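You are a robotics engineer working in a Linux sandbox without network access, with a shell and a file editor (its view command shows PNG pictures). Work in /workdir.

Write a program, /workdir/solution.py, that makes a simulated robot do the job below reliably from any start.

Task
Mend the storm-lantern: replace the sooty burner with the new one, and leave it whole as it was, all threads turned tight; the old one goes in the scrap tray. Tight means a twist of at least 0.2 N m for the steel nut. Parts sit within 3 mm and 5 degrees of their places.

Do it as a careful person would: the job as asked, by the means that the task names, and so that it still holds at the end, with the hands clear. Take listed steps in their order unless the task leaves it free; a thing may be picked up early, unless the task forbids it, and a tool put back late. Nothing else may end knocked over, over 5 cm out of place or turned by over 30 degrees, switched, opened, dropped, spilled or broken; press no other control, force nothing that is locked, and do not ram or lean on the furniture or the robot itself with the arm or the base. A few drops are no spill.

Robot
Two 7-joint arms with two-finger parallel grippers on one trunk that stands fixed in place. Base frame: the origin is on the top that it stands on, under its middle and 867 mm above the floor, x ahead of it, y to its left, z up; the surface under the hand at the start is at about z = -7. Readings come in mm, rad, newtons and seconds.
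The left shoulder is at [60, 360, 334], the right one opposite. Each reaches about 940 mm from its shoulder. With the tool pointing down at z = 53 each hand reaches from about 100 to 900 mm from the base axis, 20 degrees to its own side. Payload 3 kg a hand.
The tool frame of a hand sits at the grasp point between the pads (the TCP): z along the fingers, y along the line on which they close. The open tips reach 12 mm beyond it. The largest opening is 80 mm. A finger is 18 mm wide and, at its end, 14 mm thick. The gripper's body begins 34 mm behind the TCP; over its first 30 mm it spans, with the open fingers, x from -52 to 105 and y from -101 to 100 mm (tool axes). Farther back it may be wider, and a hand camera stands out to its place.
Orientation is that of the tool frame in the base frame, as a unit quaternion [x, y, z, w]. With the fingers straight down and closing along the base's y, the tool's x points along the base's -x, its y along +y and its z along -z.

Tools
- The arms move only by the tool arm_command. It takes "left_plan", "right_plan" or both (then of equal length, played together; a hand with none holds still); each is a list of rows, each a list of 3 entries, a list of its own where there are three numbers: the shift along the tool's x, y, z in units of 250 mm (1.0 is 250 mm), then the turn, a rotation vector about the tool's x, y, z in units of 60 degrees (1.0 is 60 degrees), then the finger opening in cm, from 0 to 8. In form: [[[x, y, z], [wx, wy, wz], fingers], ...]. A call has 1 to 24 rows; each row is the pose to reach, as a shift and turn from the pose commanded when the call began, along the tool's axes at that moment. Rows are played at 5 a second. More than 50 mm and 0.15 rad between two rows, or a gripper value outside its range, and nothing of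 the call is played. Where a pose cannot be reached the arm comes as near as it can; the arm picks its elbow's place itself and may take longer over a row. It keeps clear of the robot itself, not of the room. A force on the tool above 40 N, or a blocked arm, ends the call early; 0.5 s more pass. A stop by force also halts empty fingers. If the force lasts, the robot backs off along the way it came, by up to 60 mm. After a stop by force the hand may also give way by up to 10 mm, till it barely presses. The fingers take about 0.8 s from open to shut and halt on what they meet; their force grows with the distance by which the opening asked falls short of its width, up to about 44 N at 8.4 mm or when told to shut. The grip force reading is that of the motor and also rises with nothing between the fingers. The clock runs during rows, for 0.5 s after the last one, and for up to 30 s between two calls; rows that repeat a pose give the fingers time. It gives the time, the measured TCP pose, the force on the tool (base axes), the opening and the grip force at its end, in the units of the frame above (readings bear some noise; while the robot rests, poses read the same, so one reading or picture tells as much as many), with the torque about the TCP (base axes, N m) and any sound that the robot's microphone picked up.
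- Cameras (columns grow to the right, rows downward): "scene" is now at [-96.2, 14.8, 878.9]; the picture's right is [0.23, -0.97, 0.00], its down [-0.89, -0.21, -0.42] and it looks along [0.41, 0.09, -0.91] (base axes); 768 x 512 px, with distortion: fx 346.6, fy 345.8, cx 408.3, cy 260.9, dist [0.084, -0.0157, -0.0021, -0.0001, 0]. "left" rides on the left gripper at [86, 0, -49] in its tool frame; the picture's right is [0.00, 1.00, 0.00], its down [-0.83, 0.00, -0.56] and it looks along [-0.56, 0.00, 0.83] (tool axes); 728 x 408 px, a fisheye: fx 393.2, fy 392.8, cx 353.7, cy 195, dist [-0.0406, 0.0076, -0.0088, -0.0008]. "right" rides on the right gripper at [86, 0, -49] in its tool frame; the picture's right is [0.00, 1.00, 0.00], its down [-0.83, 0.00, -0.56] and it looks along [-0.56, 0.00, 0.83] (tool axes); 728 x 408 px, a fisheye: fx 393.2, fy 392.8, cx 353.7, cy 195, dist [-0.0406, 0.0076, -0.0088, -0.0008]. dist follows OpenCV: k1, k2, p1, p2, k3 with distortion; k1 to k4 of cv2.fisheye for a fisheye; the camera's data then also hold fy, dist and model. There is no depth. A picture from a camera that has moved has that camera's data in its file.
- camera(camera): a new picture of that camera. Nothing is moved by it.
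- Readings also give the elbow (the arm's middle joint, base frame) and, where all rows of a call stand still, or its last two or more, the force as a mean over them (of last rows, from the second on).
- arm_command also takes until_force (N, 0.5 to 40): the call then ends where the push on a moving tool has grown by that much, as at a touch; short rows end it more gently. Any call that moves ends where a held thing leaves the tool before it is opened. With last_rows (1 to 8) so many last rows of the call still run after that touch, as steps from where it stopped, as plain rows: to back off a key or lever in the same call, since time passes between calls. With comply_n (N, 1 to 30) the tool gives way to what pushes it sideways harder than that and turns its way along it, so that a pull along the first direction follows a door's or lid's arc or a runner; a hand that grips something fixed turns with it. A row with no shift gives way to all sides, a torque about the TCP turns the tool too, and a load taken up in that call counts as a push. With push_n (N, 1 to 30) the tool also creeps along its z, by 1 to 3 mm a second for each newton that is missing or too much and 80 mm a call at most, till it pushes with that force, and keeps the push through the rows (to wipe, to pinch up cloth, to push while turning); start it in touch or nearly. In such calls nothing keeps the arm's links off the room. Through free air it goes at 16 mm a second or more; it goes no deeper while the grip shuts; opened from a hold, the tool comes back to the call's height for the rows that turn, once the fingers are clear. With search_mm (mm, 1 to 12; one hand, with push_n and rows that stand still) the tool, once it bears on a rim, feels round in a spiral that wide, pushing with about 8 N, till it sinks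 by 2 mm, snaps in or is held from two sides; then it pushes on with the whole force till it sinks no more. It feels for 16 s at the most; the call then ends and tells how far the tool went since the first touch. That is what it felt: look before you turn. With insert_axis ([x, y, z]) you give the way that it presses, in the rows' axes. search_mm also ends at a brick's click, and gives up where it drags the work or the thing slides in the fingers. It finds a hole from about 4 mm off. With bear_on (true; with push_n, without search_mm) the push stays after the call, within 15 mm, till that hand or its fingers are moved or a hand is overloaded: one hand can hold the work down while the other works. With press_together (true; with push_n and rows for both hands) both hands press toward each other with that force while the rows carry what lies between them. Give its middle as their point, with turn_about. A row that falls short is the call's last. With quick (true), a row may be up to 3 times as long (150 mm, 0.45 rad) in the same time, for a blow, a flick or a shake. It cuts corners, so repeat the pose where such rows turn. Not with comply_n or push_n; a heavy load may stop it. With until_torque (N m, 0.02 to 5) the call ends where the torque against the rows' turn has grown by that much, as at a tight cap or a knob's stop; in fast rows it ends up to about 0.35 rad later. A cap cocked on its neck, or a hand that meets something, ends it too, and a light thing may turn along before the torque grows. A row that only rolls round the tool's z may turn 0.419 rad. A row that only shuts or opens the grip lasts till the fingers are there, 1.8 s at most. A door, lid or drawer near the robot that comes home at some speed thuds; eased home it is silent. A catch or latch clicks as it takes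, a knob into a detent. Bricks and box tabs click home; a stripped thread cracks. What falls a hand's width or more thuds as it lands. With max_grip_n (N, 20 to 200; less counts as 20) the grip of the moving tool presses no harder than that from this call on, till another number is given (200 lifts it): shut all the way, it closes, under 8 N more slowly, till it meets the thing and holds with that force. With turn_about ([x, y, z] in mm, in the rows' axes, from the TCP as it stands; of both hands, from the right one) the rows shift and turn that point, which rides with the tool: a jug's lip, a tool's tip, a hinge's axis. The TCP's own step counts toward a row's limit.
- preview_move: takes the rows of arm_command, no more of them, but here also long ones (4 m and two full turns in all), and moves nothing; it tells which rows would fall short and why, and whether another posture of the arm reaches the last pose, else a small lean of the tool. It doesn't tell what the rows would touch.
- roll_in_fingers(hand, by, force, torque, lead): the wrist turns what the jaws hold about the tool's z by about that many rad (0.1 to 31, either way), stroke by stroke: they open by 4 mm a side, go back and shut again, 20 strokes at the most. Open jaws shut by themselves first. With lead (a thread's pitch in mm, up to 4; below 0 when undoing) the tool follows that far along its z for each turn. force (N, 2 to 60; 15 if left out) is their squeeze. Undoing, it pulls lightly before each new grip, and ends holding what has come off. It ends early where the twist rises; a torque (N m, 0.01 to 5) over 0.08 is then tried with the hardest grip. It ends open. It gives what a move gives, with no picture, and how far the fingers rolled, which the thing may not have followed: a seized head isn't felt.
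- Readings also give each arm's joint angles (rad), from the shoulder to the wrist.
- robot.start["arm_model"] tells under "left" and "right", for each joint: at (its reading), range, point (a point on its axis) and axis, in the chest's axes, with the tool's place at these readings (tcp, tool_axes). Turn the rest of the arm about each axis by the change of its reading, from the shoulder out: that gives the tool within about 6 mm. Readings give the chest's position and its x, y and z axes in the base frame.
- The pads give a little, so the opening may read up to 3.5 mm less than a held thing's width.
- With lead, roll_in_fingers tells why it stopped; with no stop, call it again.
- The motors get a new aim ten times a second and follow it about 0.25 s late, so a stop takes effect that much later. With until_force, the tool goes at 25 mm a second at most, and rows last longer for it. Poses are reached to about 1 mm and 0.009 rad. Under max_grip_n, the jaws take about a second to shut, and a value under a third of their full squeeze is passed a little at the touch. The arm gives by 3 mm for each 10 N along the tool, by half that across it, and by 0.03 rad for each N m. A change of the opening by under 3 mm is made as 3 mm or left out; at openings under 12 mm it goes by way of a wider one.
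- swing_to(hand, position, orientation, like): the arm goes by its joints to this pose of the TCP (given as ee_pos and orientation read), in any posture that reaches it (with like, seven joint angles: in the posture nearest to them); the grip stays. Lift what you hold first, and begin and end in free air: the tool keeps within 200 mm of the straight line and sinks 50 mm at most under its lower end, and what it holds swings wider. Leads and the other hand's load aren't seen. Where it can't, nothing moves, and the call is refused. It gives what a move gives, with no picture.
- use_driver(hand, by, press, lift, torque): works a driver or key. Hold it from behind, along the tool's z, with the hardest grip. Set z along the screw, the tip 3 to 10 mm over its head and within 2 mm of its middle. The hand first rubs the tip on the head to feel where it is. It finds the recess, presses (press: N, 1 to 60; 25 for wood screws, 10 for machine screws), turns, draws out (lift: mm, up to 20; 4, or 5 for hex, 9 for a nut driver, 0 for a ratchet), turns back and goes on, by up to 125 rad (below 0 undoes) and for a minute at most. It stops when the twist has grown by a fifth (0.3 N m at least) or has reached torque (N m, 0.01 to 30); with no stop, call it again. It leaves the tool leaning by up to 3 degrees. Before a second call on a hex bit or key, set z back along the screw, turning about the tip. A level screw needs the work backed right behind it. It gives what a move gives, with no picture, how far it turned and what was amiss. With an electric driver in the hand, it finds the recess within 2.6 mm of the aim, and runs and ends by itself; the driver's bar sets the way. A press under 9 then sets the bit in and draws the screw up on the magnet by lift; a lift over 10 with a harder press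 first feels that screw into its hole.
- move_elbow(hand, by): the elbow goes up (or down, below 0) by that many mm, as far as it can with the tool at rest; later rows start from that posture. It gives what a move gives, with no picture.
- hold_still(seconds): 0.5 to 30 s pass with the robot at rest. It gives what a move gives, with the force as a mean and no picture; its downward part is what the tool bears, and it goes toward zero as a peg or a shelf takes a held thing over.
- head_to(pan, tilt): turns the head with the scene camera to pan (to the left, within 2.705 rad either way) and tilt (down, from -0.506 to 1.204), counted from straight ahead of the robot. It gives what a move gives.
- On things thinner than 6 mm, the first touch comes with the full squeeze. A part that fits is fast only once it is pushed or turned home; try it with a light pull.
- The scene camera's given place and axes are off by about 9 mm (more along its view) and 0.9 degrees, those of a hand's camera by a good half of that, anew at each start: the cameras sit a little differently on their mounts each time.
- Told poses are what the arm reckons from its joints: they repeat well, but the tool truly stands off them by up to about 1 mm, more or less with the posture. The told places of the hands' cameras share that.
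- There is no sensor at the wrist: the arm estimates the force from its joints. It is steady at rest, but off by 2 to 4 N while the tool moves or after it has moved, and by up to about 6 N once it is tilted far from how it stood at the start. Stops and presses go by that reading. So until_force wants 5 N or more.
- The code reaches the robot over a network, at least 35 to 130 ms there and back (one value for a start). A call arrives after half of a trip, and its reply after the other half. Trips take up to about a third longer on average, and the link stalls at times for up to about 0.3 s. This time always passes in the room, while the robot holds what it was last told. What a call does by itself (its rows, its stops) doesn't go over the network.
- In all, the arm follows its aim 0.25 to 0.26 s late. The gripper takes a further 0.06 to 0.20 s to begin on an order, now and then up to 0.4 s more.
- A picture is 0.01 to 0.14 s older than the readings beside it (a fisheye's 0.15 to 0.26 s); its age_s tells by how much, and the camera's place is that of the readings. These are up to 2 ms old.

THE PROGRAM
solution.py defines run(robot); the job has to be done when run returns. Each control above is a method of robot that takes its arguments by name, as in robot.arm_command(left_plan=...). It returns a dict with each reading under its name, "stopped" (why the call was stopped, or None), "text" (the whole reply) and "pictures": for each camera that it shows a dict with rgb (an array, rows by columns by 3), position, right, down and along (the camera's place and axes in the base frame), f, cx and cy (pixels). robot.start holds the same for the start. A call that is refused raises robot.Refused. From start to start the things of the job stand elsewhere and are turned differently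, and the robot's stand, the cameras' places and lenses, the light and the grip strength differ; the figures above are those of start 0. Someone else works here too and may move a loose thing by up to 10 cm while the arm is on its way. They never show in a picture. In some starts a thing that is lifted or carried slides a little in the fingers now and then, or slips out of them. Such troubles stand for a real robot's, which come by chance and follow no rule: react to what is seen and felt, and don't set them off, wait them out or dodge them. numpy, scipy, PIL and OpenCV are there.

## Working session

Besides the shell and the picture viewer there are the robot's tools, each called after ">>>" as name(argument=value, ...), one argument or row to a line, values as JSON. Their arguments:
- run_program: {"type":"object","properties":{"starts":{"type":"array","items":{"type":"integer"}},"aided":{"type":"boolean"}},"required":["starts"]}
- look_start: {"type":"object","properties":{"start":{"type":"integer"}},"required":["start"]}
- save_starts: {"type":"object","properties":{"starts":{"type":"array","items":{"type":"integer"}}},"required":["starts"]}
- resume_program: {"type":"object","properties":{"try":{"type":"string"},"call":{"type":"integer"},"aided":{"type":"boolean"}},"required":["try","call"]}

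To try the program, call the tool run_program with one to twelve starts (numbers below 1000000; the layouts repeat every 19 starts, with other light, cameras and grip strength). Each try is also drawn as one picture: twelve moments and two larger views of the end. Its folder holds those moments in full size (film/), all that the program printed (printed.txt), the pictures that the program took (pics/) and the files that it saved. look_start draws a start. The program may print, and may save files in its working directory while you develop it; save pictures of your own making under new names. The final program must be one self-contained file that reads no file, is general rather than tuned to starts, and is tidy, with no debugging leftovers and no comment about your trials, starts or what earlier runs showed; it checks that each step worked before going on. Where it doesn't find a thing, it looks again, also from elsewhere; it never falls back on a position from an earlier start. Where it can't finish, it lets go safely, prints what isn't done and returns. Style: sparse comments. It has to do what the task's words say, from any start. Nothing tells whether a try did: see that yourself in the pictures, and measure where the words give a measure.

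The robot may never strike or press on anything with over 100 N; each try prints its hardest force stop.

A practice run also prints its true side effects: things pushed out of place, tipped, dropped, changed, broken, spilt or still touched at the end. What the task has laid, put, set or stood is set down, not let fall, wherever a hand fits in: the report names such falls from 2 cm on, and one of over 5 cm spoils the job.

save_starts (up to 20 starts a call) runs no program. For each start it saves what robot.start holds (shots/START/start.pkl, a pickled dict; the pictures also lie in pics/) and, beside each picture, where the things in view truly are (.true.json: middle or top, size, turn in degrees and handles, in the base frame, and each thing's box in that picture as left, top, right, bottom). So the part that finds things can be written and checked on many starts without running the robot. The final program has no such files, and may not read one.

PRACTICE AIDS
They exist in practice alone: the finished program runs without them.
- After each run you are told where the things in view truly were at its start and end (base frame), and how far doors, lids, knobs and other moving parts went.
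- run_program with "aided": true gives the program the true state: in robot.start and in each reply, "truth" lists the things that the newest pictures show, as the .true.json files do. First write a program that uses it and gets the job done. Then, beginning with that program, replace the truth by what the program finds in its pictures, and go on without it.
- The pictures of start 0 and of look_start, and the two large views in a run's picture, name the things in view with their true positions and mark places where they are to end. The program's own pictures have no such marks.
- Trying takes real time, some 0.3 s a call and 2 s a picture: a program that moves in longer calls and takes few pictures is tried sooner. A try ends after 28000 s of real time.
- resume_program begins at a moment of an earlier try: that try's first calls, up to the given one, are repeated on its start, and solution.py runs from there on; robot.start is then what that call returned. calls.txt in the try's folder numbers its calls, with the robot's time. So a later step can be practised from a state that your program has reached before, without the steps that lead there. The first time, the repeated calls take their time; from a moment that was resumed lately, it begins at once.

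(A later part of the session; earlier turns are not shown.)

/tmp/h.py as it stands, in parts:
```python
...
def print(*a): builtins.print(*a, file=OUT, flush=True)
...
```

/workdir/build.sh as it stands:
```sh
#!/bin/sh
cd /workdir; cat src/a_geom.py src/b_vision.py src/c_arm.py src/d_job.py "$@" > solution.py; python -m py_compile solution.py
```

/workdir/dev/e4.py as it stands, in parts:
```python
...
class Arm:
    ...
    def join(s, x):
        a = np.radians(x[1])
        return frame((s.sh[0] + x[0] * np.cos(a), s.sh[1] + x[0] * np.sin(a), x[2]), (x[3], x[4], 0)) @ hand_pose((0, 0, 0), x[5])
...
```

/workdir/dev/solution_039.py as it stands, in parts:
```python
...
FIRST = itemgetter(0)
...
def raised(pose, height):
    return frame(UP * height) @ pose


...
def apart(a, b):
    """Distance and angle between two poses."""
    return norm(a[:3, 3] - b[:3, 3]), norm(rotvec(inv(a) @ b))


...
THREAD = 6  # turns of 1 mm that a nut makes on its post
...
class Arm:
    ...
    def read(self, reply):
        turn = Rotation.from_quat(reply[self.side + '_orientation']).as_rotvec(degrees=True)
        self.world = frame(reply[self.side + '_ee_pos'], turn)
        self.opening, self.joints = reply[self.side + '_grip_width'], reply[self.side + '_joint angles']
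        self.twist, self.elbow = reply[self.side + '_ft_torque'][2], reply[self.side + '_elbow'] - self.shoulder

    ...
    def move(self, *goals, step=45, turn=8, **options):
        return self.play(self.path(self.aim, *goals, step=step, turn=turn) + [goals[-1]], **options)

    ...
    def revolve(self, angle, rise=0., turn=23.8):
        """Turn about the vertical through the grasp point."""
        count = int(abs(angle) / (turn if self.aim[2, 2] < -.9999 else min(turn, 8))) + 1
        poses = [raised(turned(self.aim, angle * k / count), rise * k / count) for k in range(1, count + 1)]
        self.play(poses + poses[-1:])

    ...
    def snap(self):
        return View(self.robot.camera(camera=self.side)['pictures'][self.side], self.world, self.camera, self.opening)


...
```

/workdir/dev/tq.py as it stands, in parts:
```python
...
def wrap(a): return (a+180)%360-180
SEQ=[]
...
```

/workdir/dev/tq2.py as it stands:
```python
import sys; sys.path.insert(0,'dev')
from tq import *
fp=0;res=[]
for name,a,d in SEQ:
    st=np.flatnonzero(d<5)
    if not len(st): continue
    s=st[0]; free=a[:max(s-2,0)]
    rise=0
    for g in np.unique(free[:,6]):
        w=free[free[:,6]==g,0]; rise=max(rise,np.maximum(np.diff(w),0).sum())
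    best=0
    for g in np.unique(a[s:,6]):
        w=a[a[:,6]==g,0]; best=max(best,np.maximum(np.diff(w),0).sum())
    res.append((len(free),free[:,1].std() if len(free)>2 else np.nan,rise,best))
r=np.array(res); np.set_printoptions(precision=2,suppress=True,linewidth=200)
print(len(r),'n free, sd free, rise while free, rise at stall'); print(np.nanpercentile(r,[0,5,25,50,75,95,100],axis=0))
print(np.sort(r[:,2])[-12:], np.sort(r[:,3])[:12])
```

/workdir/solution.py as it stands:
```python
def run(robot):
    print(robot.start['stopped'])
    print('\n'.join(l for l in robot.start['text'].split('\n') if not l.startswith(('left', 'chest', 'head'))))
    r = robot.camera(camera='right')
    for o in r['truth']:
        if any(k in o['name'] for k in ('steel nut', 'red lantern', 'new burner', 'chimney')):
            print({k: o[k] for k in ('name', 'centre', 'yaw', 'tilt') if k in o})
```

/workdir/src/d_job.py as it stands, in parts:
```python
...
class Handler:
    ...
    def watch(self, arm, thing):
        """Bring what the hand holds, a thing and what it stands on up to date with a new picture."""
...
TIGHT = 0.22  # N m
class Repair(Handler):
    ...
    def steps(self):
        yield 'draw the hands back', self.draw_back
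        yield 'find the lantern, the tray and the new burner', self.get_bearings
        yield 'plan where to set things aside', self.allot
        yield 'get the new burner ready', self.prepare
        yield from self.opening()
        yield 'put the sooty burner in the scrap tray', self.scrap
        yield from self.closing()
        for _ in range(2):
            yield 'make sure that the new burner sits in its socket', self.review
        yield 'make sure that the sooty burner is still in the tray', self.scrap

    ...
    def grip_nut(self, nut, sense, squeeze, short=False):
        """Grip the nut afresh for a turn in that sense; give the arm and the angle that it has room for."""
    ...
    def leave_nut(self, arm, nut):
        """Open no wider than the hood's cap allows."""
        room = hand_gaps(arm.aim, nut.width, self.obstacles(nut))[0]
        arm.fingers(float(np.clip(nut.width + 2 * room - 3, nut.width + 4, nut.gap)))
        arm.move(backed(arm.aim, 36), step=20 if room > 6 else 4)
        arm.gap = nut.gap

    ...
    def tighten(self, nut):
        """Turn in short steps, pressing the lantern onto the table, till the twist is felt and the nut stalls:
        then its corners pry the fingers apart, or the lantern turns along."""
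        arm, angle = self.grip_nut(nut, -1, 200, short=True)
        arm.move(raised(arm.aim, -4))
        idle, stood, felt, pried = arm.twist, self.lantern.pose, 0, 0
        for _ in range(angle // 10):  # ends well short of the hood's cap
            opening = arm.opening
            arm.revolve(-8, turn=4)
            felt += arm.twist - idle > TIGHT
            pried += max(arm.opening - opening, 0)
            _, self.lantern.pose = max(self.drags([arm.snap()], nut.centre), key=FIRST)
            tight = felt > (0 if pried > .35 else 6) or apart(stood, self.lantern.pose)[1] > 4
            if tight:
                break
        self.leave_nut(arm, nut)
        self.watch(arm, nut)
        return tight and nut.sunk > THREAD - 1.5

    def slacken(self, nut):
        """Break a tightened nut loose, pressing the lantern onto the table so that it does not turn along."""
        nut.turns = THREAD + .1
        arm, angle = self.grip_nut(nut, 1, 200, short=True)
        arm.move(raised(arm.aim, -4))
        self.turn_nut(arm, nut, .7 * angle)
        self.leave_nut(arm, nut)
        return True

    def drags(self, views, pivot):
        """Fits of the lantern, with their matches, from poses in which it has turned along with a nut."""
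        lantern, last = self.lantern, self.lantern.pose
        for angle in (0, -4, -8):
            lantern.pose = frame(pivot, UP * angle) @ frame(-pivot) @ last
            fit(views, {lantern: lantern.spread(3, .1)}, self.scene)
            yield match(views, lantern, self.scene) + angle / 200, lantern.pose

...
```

View /workdir/dev/j.png

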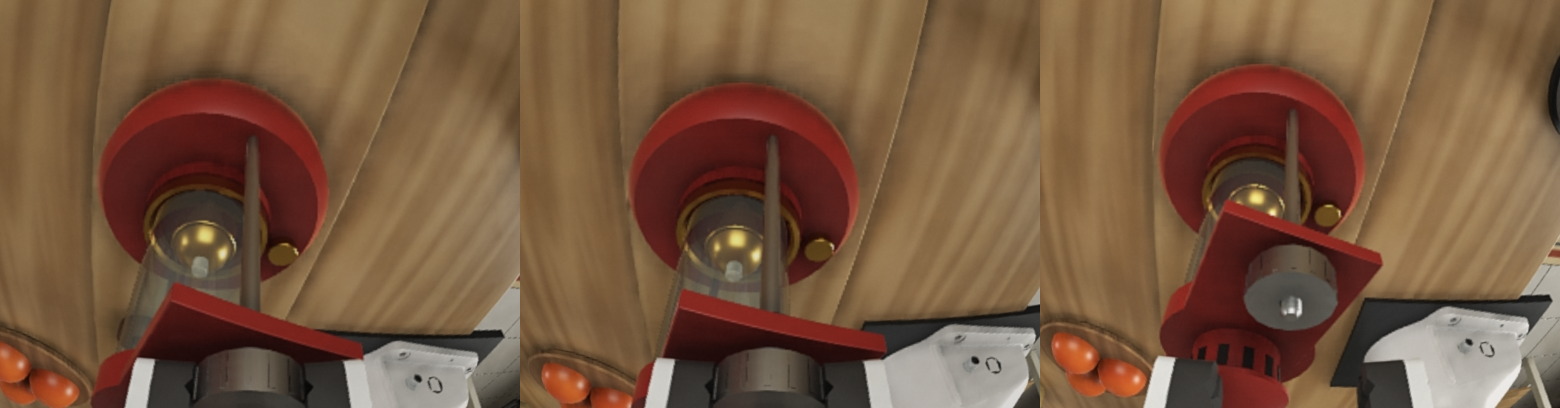

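```bash
cd /workdir && ./build.sh && md5sum solution.py && sed -n 934,1310p solution.py
```

```text
6cb1a096ebf924c5c1747a4e11a72915  solution.py
# ---------------------------------------------------------------- handling

SURE = 0.36  # the share of its outline that a thing has to show
FARTHEST = 460  # the wrists stay this side of the back of the table, which the looks do not chart
TRIES = 30


class Handler:
    """Finds things, takes parts and puts them down."""

    def __init__(self, robot, things):
        self.arms, self.things, self.bench = [Arm(robot, 'left'), Arm(robot, 'right')], things, Bench()
        self.active, self.booked, self.detours, self.misfit = self.arms[0], [], [], 0

    @property
    def scene(self):
        return [thing for thing in self.things if not thing.lost and not getattr(thing.base, 'lost', False)]

    def others(self, thing):
        return [other for other in self.things if other.base is thing or other in self.scene and other is not thing]

    def obstacles(self, *but):
        """Points on the robot and on things; as hands come from above, the space under a thing counts too."""
        clouds = [thing.points for thing in self.scene if thing not in but and thing.base not in self.arms]
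        return np.concatenate([TRUNK] + [points[::1 + 2 * bool(drop)] - UP * drop for points in clouds
                                         for drop in np.arange(0, max(points[:, 2].min() - 30, 1), 40)])

    def effort(self, arm, pose):
        if pose[2, 2] > STEEP or pose[0, 3] - 150 * pose[0, 2] > FARTHEST:
            return np.inf
        if any(max(apart(pose, other)) < 25 for other in arm.refused):
            return np.inf
        return arm.strain(pose) + (arm is not self.active)

    def crowding(self, arm, pose, gap, points):
        corners = carry(pose, np.r_[CORNERS, list(product((-9.5, 9.5), (-gap / 2 - 20, gap / 2 + 20), (10.5,)))])
        gaps = np.r_[hand_gaps(pose, gap, points), (corners[:, 2] - self.bench.level(corners[:, :2])).min()]
        if gaps.min() < 1.2:
            return np.inf
        links = arm.link_gap(pose, points[len(TRUNK):])
        clutter = min(*hand_gaps(pose, gap, self.bench.clutter), arm.link_gap(pose, self.bench.clutter))
        if links < -12 or clutter < 3 and self.bench.overhang(pose[:2, 3]) > 150:
            return np.inf
        return (4 / gaps).sum() + 20 * np.exp(-links / 9) + 18 * np.exp(-max(clutter, -8) / 22) + 35 * (clutter < 3)

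    def choose(self, options, gap, points):
        """Of options (extra cost, arm, hand pose), the one of least cost in all, with that cost."""
        best = np.inf, None, None
        rated = [(extra + self.effort(arm, pose), arm, pose) for extra, arm, pose in options if extra < np.inf]
        for cost, arm, pose in sorted(rated, key=FIRST):
            if cost >= best[0]:
                break
            cost += self.crowding(arm, pose, gap, points)
            if cost < best[0]:
                best = cost, arm, pose
        return best

    def travel(self, arm, goal, target=None):
        """With the other arm parked, go to the goal; a target is where the hand is to go from there."""
        self.active, arm.target = arm, goal if target is None else target
        for other in self.arms:
            if other is not arm:
                self.park(other)
        far = self.cross(arm, goal)
        if not arm.straighten(.35 if far else .9):
            arm.refused.append(arm.target)
            self.park(arm)
            raise Setback('the arm would have to twist')
        if far and not arm.can_reach(goal, arm.target):
            arm.refuse('the arm cannot get there')
        if max(apart(arm.aim, goal)) > 2:
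            arm.move(goal, step=30 if hand_gaps(goal, arm.gap, self.bench.clutter).min() > 8 else 8)

    def park(self, arm):
        if not arm.parked:
            self.cross(arm, arm.rest)
            arm.tuck()

    def cross(self, arm, goal):
        """Go up and over to above the goal, no higher than things demand; tell whether that was far."""
        things, blocks = self.obstacles(), laden(carry(arm.load.pose, arm.load.cloud)) if arm.load else HAND
        points, parked, arm.parked = np.r_[things, self.bench.clutter], arm.parked, False
        way = max(apart(raised(arm.aim, (goal - arm.aim)[2, 3]), goal))
        if way < 4:
            return False
        least = 240 if len(self.scene) < len(self.things) else 170 if way > 60 else -np.inf
        z = max(min(arm.aim[2, 3], goal[2, 3]), least + (arm.load.height if arm.load else 0))
        while True:
            up, over = (raised(pose, max(z - pose[2, 3], 0)) for pose in (arm.aim, goal))
            if z > 380 or all(hand_gaps(pose, arm.gap, points, blocks).min() > 14
                              and arm.link_gap(pose, things[len(TRUNK):]) > 25 for pose in arm.path(up, over, step=20)):
                break
            z += 20
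        for pose in (up, over):
            if max(apart(arm.aim, pose)) > 2:
                arm.move(pose, step=30 if arm.load else 45)
            if pose is up and way > 60 and not parked:
                arm.straighten(.9)
        return way > 20

    def survey(self, shift=0):
        views = []
        for arm in sorted(self.arms, key=lambda arm: arm is not self.active):
            for y in () if arm.load else (160, 480) if arm is self.active else (480, 160):
                self.travel(arm, hand_pose((344 + 50 * abs(shift), y * arm.sign + 70 * shift, 390), 25 * shift, 30))
                views.append(arm.snap())
        return views

    def look_at(self, thing, views=()):
        """Close pictures of where the thing is thought to be: these and, if it can be had, one from elsewhere."""
        target, others = np.r_[thing.centre[:2], thing.points[:, 2].max()], self.others(thing)
        hidden = partial(masked, thing.points[::12], bodies=[other for other in others if other.base is not thing])
        options = []
        for arm, yaw, pitch, distance in product(self.arms, range(0, 360, 20), (-20, 0, 25, 50), (130, 185, 240)):
            pose = backed(hand_pose(target, yaw, pitch), distance)
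            if not arm.load and self.effort(arm, pose) < CRAMPED:
                eye = (pose @ arm.camera.pose)[:3, 3]
                stale = any(unit(eye - target) @ unit(view.pose[:3, 3] - target) > .85 for view in views)
                options.append((distance / 30 + 15 * hidden(eye).mean() + 12 * stale, arm, pose))
        _, arm, pose = self.choose(options, 80, self.obstacles(thing))
        if arm is None:
            return list(views)
        arm.gap = 80
        self.travel(arm, pose)
        return [*views, arm.snap()]

    def confirm(self, thing, dismissed, enough):
        """Tell whether a close look finds the thing, or a second one where the first leaves a doubt."""
        views, score = [], SURE
        for _ in range(2):
            if SURE / 2 < score <= enough:
                views = self.look_at(thing, views)
                score = find(views, thing, self.others(thing), self.bench, dismissed) if views else 0
        return score > enough

    def locate(self, thing, views=None):
        """Look for a thing where it was last, then all over the table; only a close look settles it."""
        thing.lost = True
        for shift in (0, 1, -1):
            dismissed = [thing.bulk] if thing.fumbles == 5 and not shift else []
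            for _ in range(4):
                if thing.pose is not None:
                    place, seen = thing.bulk, self.confirm(thing, dismissed, SURE + .07 * (not shift))
                    if seen and norm(thing.bulk - place) < 60:
                        thing.lost = False
                        if isinstance(thing, Part) and thing.seated:
                            thing.attach(thing.home)
                        return
                    dismissed.append(place)
                    if seen:
                        continue
                views = views or self.survey(shift)
                if not find(views, thing, self.others(thing), self.bench, dismissed):
                    break
            views = None
        raise Failure(f'the {thing.name} was not found')

    def watch(self, arm, thing):
        """Bring what the hand holds, a thing and what it stands on up to date with a new picture."""
        views = [arm.snap()]
        if arm.load and not arm.load.lost:
            self.follow_load(views, arm.load)
        if thing.base is None:
            self.follow(views, thing)
        elif thing is not arm.load:
            self.follow(views, thing.base)
            if not isinstance(thing, Nut):
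                thing.pose = frame((*thing.pose[:2, 3], thing.seat[2, 3]))
            if track(views, thing, thing.spread(1, 2 if isinstance(thing, Nut) else .1), self.scene) < SURE / 2:
                self.lose(thing)
                raise Setback(f'the {thing.name} is not in its place')

    @staticmethod
    def lose(part):
        part.attach(None)
        part.lost = True

    def follow(self, views, thing):
        if in_sight(views, thing, self.scene) < 40:
            return
        before, rise = thing.pose, 2
        if thing.solids is TANK and abs(self.bench.top - before[2, 3]) < 5:
            thing.pose, rise = raised(before, self.bench.top - before[2, 3]), .1
        score = track(views, thing, thing.spread(3, rise), self.scene)
        if isinstance(thing, Nut):
            this_side_up = thing.pose
            thing.upend()
            if track(views, thing, thing.spread(3, rise), self.scene) < score + .05:
                thing.pose = this_side_up
        if score < SURE:
            thing.lost, thing.pose = True, before
            if find(views, thing, self.others(thing), self.bench) < SURE:
                thing.pose = before
            raise Setback(f'the {thing.name} is not where it was')
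        if max(apart(before, thing.pose)) > 8:
            raise Setback(f'the {thing.name} has moved')

    def follow_load(self, views, part):
        """A held part may slide down, or swivel between the pads."""
        held, down = part.pose, -part.base.world[2, :3] * (1, 0, 1)
        best = SURE / 2, held
        for angle in sorted(range(-90, 91, 15), key=abs):
            for slide, swivel in product((0, 4, 8), (6,) if angle else (.3, 6)):
                part.pose = frame(down * slide, (0, angle, 0)) @ held
                spread = 4, .1, 2 if part.paint == 'glass' else 4, .3, swivel, .3 if part.round else 4
                score = track(views, part, spread, self.scene) * min(in_sight(views, part, self.scene) / 90, 1)
                doubt = (slide + swivel) / 150 + (apart(held, part.pose)[1] > 8) / 12
                best = max(best, (score - doubt, part.pose), key=FIRST)
            if best[0] > SURE:
                break
        part.pose = best[1]
        if apart(held, part.pose)[1] > 8:
            raise Setback(f'the {part.name} has turned in the fingers')

    def grasps(self, part, pose, gone=()):
        """For each arm and way of holding the part at that pose: the least cost and the hand's pose."""
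        points, found = np.r_[self.obstacles(part, *gone), carry(pose, part.cloud)], {}
        for (bend, side, hands), arm in product(part.holds(pose, 6), self.arms):
            cost, _, hand = self.choose([(0, arm, hand) for hand in hands], part.gap, points)
            if hand is not None:
                found[arm, bend, side] = cost, hand
        return found

    def tilt_cost(self, tilt):
        return (1.5 + len(self.detours)) * abs(tilt)

    def best_grasp(self, part, onward):
        """One of the onward grasps if that is handy, else one from which the part can be set down better."""
        options = [(np.inf, None, None)]
        detour = 20 + 8 * len(self.detours) + min((cost for cost, _ in onward.values()), default=0)
        for key, (cost, hand) in self.grasps(part, part.world).items():
            if key in onward:
                options.append((cost + onward[key][0], key, hand))
            options.append((cost + detour + self.tilt_cost(part.least_tilt(inv(part.world) @ hand)), key, hand))
        return min(options, key=FIRST)[1:]

    def take(self, part, onward=None):
        self.unload()
        part.fumbles += 1
        if part.fumbles > 2 and part.fumbles % 2 and part.width < 40:
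            arm = self.fish(part)
        else:
            key, hand = self.best_grasp(part, onward or {})
            if not key:
                if part.paint == 'glass' and part.tilt > 45:  # the two ends of the glass are alike
                    part.upend()
                self.make_way(part)
                part.lost = part.base is None and part.fumbles == 2
                self.stuck(f'no hand can get at the {part.name}')
            arm = key[0]
            self.close_in(arm, part, hand)
        arm.grip(part)
        self.lift(arm, part)
        part.fumbles = 0

    def fish(self, part):
        """Bring the fingers round the bulk of a small part, however it lies; it counts as lost till it is put down."""
        place, gap = part.bulk, part.gap + 8
        hands = [hand_pose(place, yaw, pitch) for yaw in range(0, 360, 10) for pitch in range(-20, 51, 10)]
        options = [(2 * rise + 6 * abs(hand[:3, 1] @ part.world[:3, 2]), arm, raised(hand, rise))
                   for arm, hand, rise in product(self.arms, hands, range(1, 16, 3))]
        _, arm, hand = self.choose(options, gap, self.obstacles(part))
        self.lose(part)
        if arm is None:
            self.stuck(f'no hand can get at the {part.name}')
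        arm.gap = gap
        self.travel(arm, backed(hand, 45), hand)
        arm.creep(hand)
        arm.refused.append(hand)
        yaw = bearing(part.world[:3, 2])
        part.pose = frame(place - UP * part.radius) @ part.resting(90, yaw + wrap(bearing(hand[:3, 1]) + 90 - yaw, 180))
        return arm

    def unload(self):
        for arm in self.arms:
            if arm.load:
                self.set_aside(arm.load)

    def make_way(self, part):
        """Move a bigger part that keeps the hands from this one."""
        near = [other for other in self.others(part) if isinstance(other, Part) and other.base is None
                and other.width > part.width and norm((other.bulk - part.bulk)[:2]) < 130]
        grasps = self.grasps(part, part.world, near)
        if len(grasps) > len(self.grasps(part, part.world)):
            self.book(part, part.world, grasps)
            self.take(min(near, key=lambda other: norm(other.bulk - part.bulk) - other.width))
            self.unload()

    def stuck(self, trouble):
        """With no way left, those that were given up get another chance."""
        for arm in self.arms:
            arm.refused.clear()
        raise Setback(trouble)

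    def close_in(self, arm, part, hand):
        """Bring the open fingers round the part, looking from above what it stands on and from close by."""
        grasp, arm.gap = inv(part.world) @ hand, part.gap
        above = part.base.top - carry(part.pose, UP * part.height)[2] if part.base else 0
        for rise in (above + 5, 0) if above > 10 else (0,):
            self.travel(arm, raised(backed(part.world @ grasp, 36), rise), part.world @ grasp)
            self.watch(arm, part)
        arm.settle(backed(part.world @ grasp, 22))
        arm.creep(part.world @ grasp)

    def lift(self, arm, part):
        """Draw the gripped part up, and see that what it sat on stays behind."""
        home, start = part.base, arm.aim
        arm.hold(part)
        arm.move(raised(start, part.depth + 4) if home else raised(backed(start, 24), 8), step=4 if home else 8)
        views = [arm.snap()] if home else []
        if in_sight(views, home, self.scene) > 40 and track(views, home, home.spread(3, .1), self.scene) < SURE:
            arm.move(start, step=4)
            self.release(arm, home)
            raise Setback(f'the {part.name} did not come free')

    def spare_places(self, part, tilt):
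        """Poses for the part on free wood on or near the board, with their costs."""
        room = self.bench.room(self.others(part))
        spots, space = GRID[::5, ::5].reshape(-1, 2), room[::5, ::5].ravel()
        edge, foot = self.bench.overhang(spots), max(part.width, part.top * bool(tilt)) / 2
        costs = (norm(spots - part.centre[:2], axis=1) / 120 + (edge.clip(0) / 50) ** 1.5
                 + (25 + .7 * part.top + part.radius - space).clip(0) / 15)
        free = (spots[:, 0] > 170 + np.abs(spots[:, 1]).clip(0, 360) / 3) & (np.minimum(space, np.abs(edge)) > foot + 9)
        rests = [part.resting(tilt, yaw) for yaw in range(0, 360, 30)]
        for k, rest in product(np.flatnonzero(free)[costs[free].argsort()[:180]], rests):
            pose = frame((*spots[k], self.bench.level(spots[k]))) @ rest
            if sample(room, cells(carry(pose, part.cloud))[None]).min() > 10:
                yield costs[k] + apart(pose, part.world)[1] / 400, pose

    def retakes(self, part, tilt, takers):
        """Costs, arms and grasps for taking the part again from that tilt; a lying one so that it can be stood up."""
        rest = part.resting(tilt, 0)
        grasps = [inv(rest) @ hand for bend, _, hands in part.holds(rest, 45) for hand in hands
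                  if (tilt or not bend) and carry(hand, CORNERS)[:, 2].min() > 1.2]
        tilts = [part.least_tilt(grasp) for grasp in grasps]
        return [(2 * (then - min(tilts)) + (0 if tilt else takers.get(arm, np.inf)), arm, grasp)
                for (then, grasp), arm in product(zip(tilts, grasps), self.arms) if then < max(abs(tilt), 1)]

    def book(self, part, pose, grasps):
        """Keep other parts away from the room that this one and its best grasp need at that pose."""
        for _, hand in sorted(grasps.values(), key=FIRST)[:1]:
            self.booked.append((part, hand, laden(carry(inv(hand) @ pose, part.cloud))))

    def best_place(self, part, arm, grasp, takers):
        """The best place for a part that is held like that and is to be taken again: cost, pose, hand's pose."""
        points, best = self.obstacles(part), (np.inf, None, None)
        for tilt, leaving in part.set_downs(grasp):
            if self.tilt_cost(tilt) > best[0]:
                break
            retakes = self.retakes(part, tilt, takers)
            for cost, pose in self.spare_places(part, tilt):
                cost += self.tilt_cost(tilt) + 40 * sum(max(apart(pose, used)) < 35 for used in self.detours)
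                if cost < best[0]:
                    cost += self.choose([(0, arm, pose @ leaving)], part.gap, points)[0]
                if cost < best[0]:
                    cost += sum(60 / (1 + hand_gaps(hand, other.gap, carry(pose, part.cloud), blocks).min())
                                for other, hand, blocks in self.booked if other is not part)
                for spin in (0, 180) if part.lost else (0,):
                    if cost < best[0]:
                        options = [(extra, taker, turned(pose, spin) @ hand) for extra, taker, hand in retakes]
                        cost += min(self.choose(options, part.gap, points)[0], 80 + 3 * abs(tilt)) / 2
                if cost < best[0]:
                    best = cost, pose, pose @ leaving
        return best

    def set_aside(self, part, onward=None):
        """Put the held part where it can be taken again: by the same hand, or by one with an onward grasp."""
        arm = part.base
        takers = {key[0]: cost for key, (cost, _) in sorted((onward or {}).items(), key=lambda item: -item[1][0])}
        takers = {taker: cost - min(takers.values()) for taker, cost in takers.items()} or {arm: 0}
        _, pose, hand = self.best_place(part, arm, inv(part.pose), takers)
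        if pose is None:
            part.pose = arm.grasp  # the table will right a part that has swivelled
            self.stuck(f'there is no room for the {part.name}')
        self.detours.append(pose)
        self.set_down(part, hand, None)
```

```bash
cd /workdir && cat >> dev/tq2.py <<'E'
k=0
for name,a,d in SEQ:
    st=np.flatnonzero(d<5)
    if not len(st): continue
    if r[k,2]>.2 or r[k,3]<.35:
        print(name,r[k],'tank',wrap(a[-1,4]-a[0,4])); print(' '.join('%s%.1f/%.2f/%d'%('|' if j and a[j,6]!=a[j-1,6] else '',a[j,0],a[j,1],d[j]) for j in range(len(a)))[:700])
    k+=1
E
python dev/tq2.py | tail -8
```

```text
026_start54 [84.    0.08  0.    0.3 ] tank -3.0
25.5/-0.03/8 25.5/-0.02/9 25.5/0.16/7 25.5/0.10/9 25.5/0.03/8 25.5/0.25/8 25.5/0.21/8 25.5/0.27/8 25.5/0.06/8 |26.1/0.07/8 26.1/0.12/7 26.1/0.10/8 26.1/0.18/8 26.1/0.20/7 26.1/0.12/8 26.1/0.12/8 25.8/0.17/8 25.8/0.17/8 |25.8/0.02/8 25.8/0.06/8 25.8/0.17/9 25.8/0.15/8 25.8/0.08/8 25.8/0.07/9 25.8/0.17/7 25.8/0.12/9 25.8/0.17/8 |25.5/0.23/6 25.5/0.04/8 25.5/0.08/7 25.5/0.11/8 25.5/0.06/8 25.5/0.08/8 25.5/0.12/8 25.5/0.10/8 |25.5/0.05/5 25.5/0.08/7 25.5/-0.02/8 25.5/0.16/8 25.5/-0.01/8 25.5/0.30/7 25.5/0.09/8 25.5/0.17/8 |25.5/0.08/6 25.5/0.14/7 25.5/0.15/9 25.5/-0.01/7 25.5/0.17/8 25.5/0.14/8 25.5/0.12/8 25.5/0.08/8 |25.8/0.12/7 25.8/0.07/7 25.8/0.19/8 25.5/0.05/7 25.5/0.18/8 25.5/0.18/8 25.5/
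027_start58 [3.   0.03 0.   0.  ] tank -1.0
26.1/-0.10/8 26.1/-0.05/8 26.1/-0.03/8 26.1/0.16/8 26.1/0.22/7 25.8/0.14/3 25.5/0.21/1 25.5/0.32/6 25.5/0.30/6 25.5/0.37/5
037_start97 [6.  0.1 0.  0.3] tank -1.0
25.6/0.20/8 25.6/0.12/8 25.6/0.17/8 25.6/0.01/8 25.6/0.23/8 25.6/0.32/7 25.6/0.45/6 25.6/0.50/6 25.9/0.26/1 25.9/0.10/0 |25.9/0.56/0 25.9/0.21/1 25.9/0.16/0 25.6/0.19/0 25.9/0.40/1
038_start92 [7.  0.1 0.4 0.4] tank -4.0
25.5/0.49/8 25.9/0.38/7 25.9/0.28/6 25.9/0.22/8 25.9/0.18/8 25.9/0.26/8 25.9/0.38/8 |26.3/0.40/5 26.3/0.52/8 25.9/0.51/1 25.5/0.06/0 25.5/0.42/5 25.5/0.39/8 25.5/0.42/7 |25.5/0.62/7 25.9/0.55/-1
```

```bash
cd /workdir && python - <<'E'
p='src/d_job.py'; s=open(p).read()
a=s.index("        arm, angle = self.grip_nut(nut, -1, 200, short=True)"); b=s.index("    def slacken")
s=s[:a]+'''        felt, pried = 0, 0
        for _ in range(3):
            arm, angle = self.grip_nut(nut, -1, 200, short=True)
            arm.move(raised(arm.aim, -4))
            idle, stood = arm.twist, self.lantern.pose
            for _ in range(angle // 10):  # ends well short of the hood's cap
                opening = arm.opening
                arm.revolve(-8, turn=4)
                felt += arm.twist - idle > TIGHT
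                pried += max(arm.opening - opening, 0)
                _, self.lantern.pose = max(self.drags([arm.snap()], nut.centre), key=FIRST)
                tight = felt > (0 if pried > .35 else 12) or apart(stood, self.lantern.pose)[1] > 4
                if tight:
                    break
            self.leave_nut(arm, nut)
            if tight:
                self.watch(arm, nut)
                return nut.sunk > THREAD - 1.5

'''+s[b:]
old='''till the twist is felt and the nut stalls:
        then its corners pry the fingers apart, or the lantern turns along."""'''
assert old in s
s=s.replace(old,'''till the twist lasts or the nut stalls under it:
        then its corners pry the fingers apart, or the lantern turns along."""''')
old="'make sure that the sooty burner is still in the tray'"
assert old in s
s=s.replace(old,"'put the sooty burner back in the tray if it had to make way'")
open(p,'w').write(s)
E
./build.sh && awk 'length>120' solution.py; diff dev/solution_039.py solution.py; python -c "import solution"; cat dev/mk.sh
```

```text
1365c1365
<         yield 'make sure that the sooty burner is still in the tray', self.scrap
---
>         yield 'put the sooty burner back in the tray if it had to make way', self.scrap
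1614c1614
<         """Turn in short steps, pressing the lantern onto the table, till the twist is felt and the nut stalls:
---
>         """Turn in short steps, pressing the lantern onto the table, till the twist lasts or the nut stalls under it:
1616,1625c1616,1630
<         arm, angle = self.grip_nut(nut, -1, 200, short=True)
<         arm.move(raised(arm.aim, -4))
<         idle, stood, felt, pried = arm.twist, self.lantern.pose, 0, 0
<         for _ in range(angle // 10):  # ends well short of the hood's cap
<             opening = arm.opening
<             arm.revolve(-8, turn=4)
<             felt += arm.twist - idle > TIGHT
<             pried += max(arm.opening - opening, 0)
<             _, self.lantern.pose = max(self.drags([arm.snap()], nut.centre), key=FIRST)
<             tight = felt > (0 if pried > .35 else 6) or apart(stood, self.lantern.pose)[1] > 4
---
>         felt, pried = 0, 0
>         for _ in range(3):
>             arm, angle = self.grip_nut(nut, -1, 200, short=True)
>             arm.move(raised(arm.aim, -4))
>             idle, stood = arm.twist, self.lantern.pose
>             for _ in range(angle // 10):  # ends well short of the hood's cap
>                 opening = arm.opening
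>                 arm.revolve(-8, turn=4)
>                 felt += arm.twist - idle > TIGHT
>                 pried += max(arm.opening - opening, 0)
>                 _, self.lantern.pose = max(self.drags([arm.snap()], nut.centre), key=FIRST)
>                 tight = felt > (0 if pried > .35 else 12) or apart(stood, self.lantern.pose)[1] > 4
>                 if tight:
>                     break
>             self.leave_nut(arm, nut)
1627,1630c1632,1633
<                 break
<         self.leave_nut(arm, nut)
<         self.watch(arm, nut)
<         return tight and nut.sunk > THREAD - 1.5
---
>                 self.watch(arm, nut)
>                 return nut.sunk > THREAD - 1.5
#!/bin/bash
cd /workdir; rm -f /tmp/mock_*; export OMP_NUM_THREADS=1 OPENBLAS_NUM_THREADS=1
printf '%s\n' "$@" | xargs -P2 -I{} sh -c 'FAST=1 python3 dev/mock.py {} > /tmp/mock_{}.txt 2>&1'
for n in "$@"; do tail -n 4 /tmp/mock_$n.txt | sed 's/\[ */[/g; s/  */ /g; s/[lr]+:[a-z ]*\[[-0-9 ]*\] //g' | cut -c1-700; done
```

```bash
cd /workdir && python - <<'E'
p='src/d_job.py'; s=open(p).read()
for a,b in (("        felt, pried = 0, 0\n","        twists, pried = [], 0\n"),
 ("                felt += arm.twist - idle > TIGHT\n","                twists.append(arm.twist - idle)\n                felt = sum(twist > TIGHT for twist in twists)\n"),
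 ("                self.watch(arm, nut)\n                return nut.sunk","                print(f'A nut took a twist of {max(twists):.2f} N m')\n                self.watch(arm, nut)\n                return nut.sunk")):
    assert s.count(a)==1,a
    s=s.replace(a,b)
open(p,'w').write(s)
E
./build.sh && awk 'length>120' solution.py; grep -n "def tighten" -A25 solution.py; python -c "import solution"; cp solution.py dev/solution_043.py; grep -c -i truth solution.py
```

```text
1613:    def tighten(self, nut):
1614-        """Turn in short steps, pressing the lantern onto the table, till the twist lasts or the nut stalls under it:
1615-        then its corners pry the fingers apart, or the lantern turns along."""
1616-        twists, pried = [], 0
1617-        for _ in range(3):
1618-            arm, angle = self.grip_nut(nut, -1, 200, short=True)
1619-            arm.move(raised(arm.aim, -4))
1620-            idle, stood = arm.twist, self.lantern.pose
1621-            for _ in range(angle // 10):  # ends well short of the hood's cap
1622-                opening = arm.opening
1623-                arm.revolve(-8, turn=4)
1624-                twists.append(arm.twist - idle)
1625-                felt = sum(twist > TIGHT for twist in twists)
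1626-                pried += max(arm.opening - opening, 0)
1627-                _, self.lantern.pose = max(self.drags([arm.snap()], nut.centre), key=FIRST)
1628-                tight = felt > (0 if pried > .35 else 12) or apart(stood, self.lantern.pose)[1] > 4
1629-                if tight:
1630-                    break
1631-            self.leave_nut(arm, nut)
1632-            if tight:
1633-                print(f'A nut took a twist of {max(twists):.2f} N m')
1634-                self.watch(arm, nut)
1635-                return nut.sunk > THREAD - 1.5
1636-
1637-    def slacken(self, nut):
1638-        """Break a tightened nut loose, pressing the lantern onto the table so that it does not turn along."""
0
```

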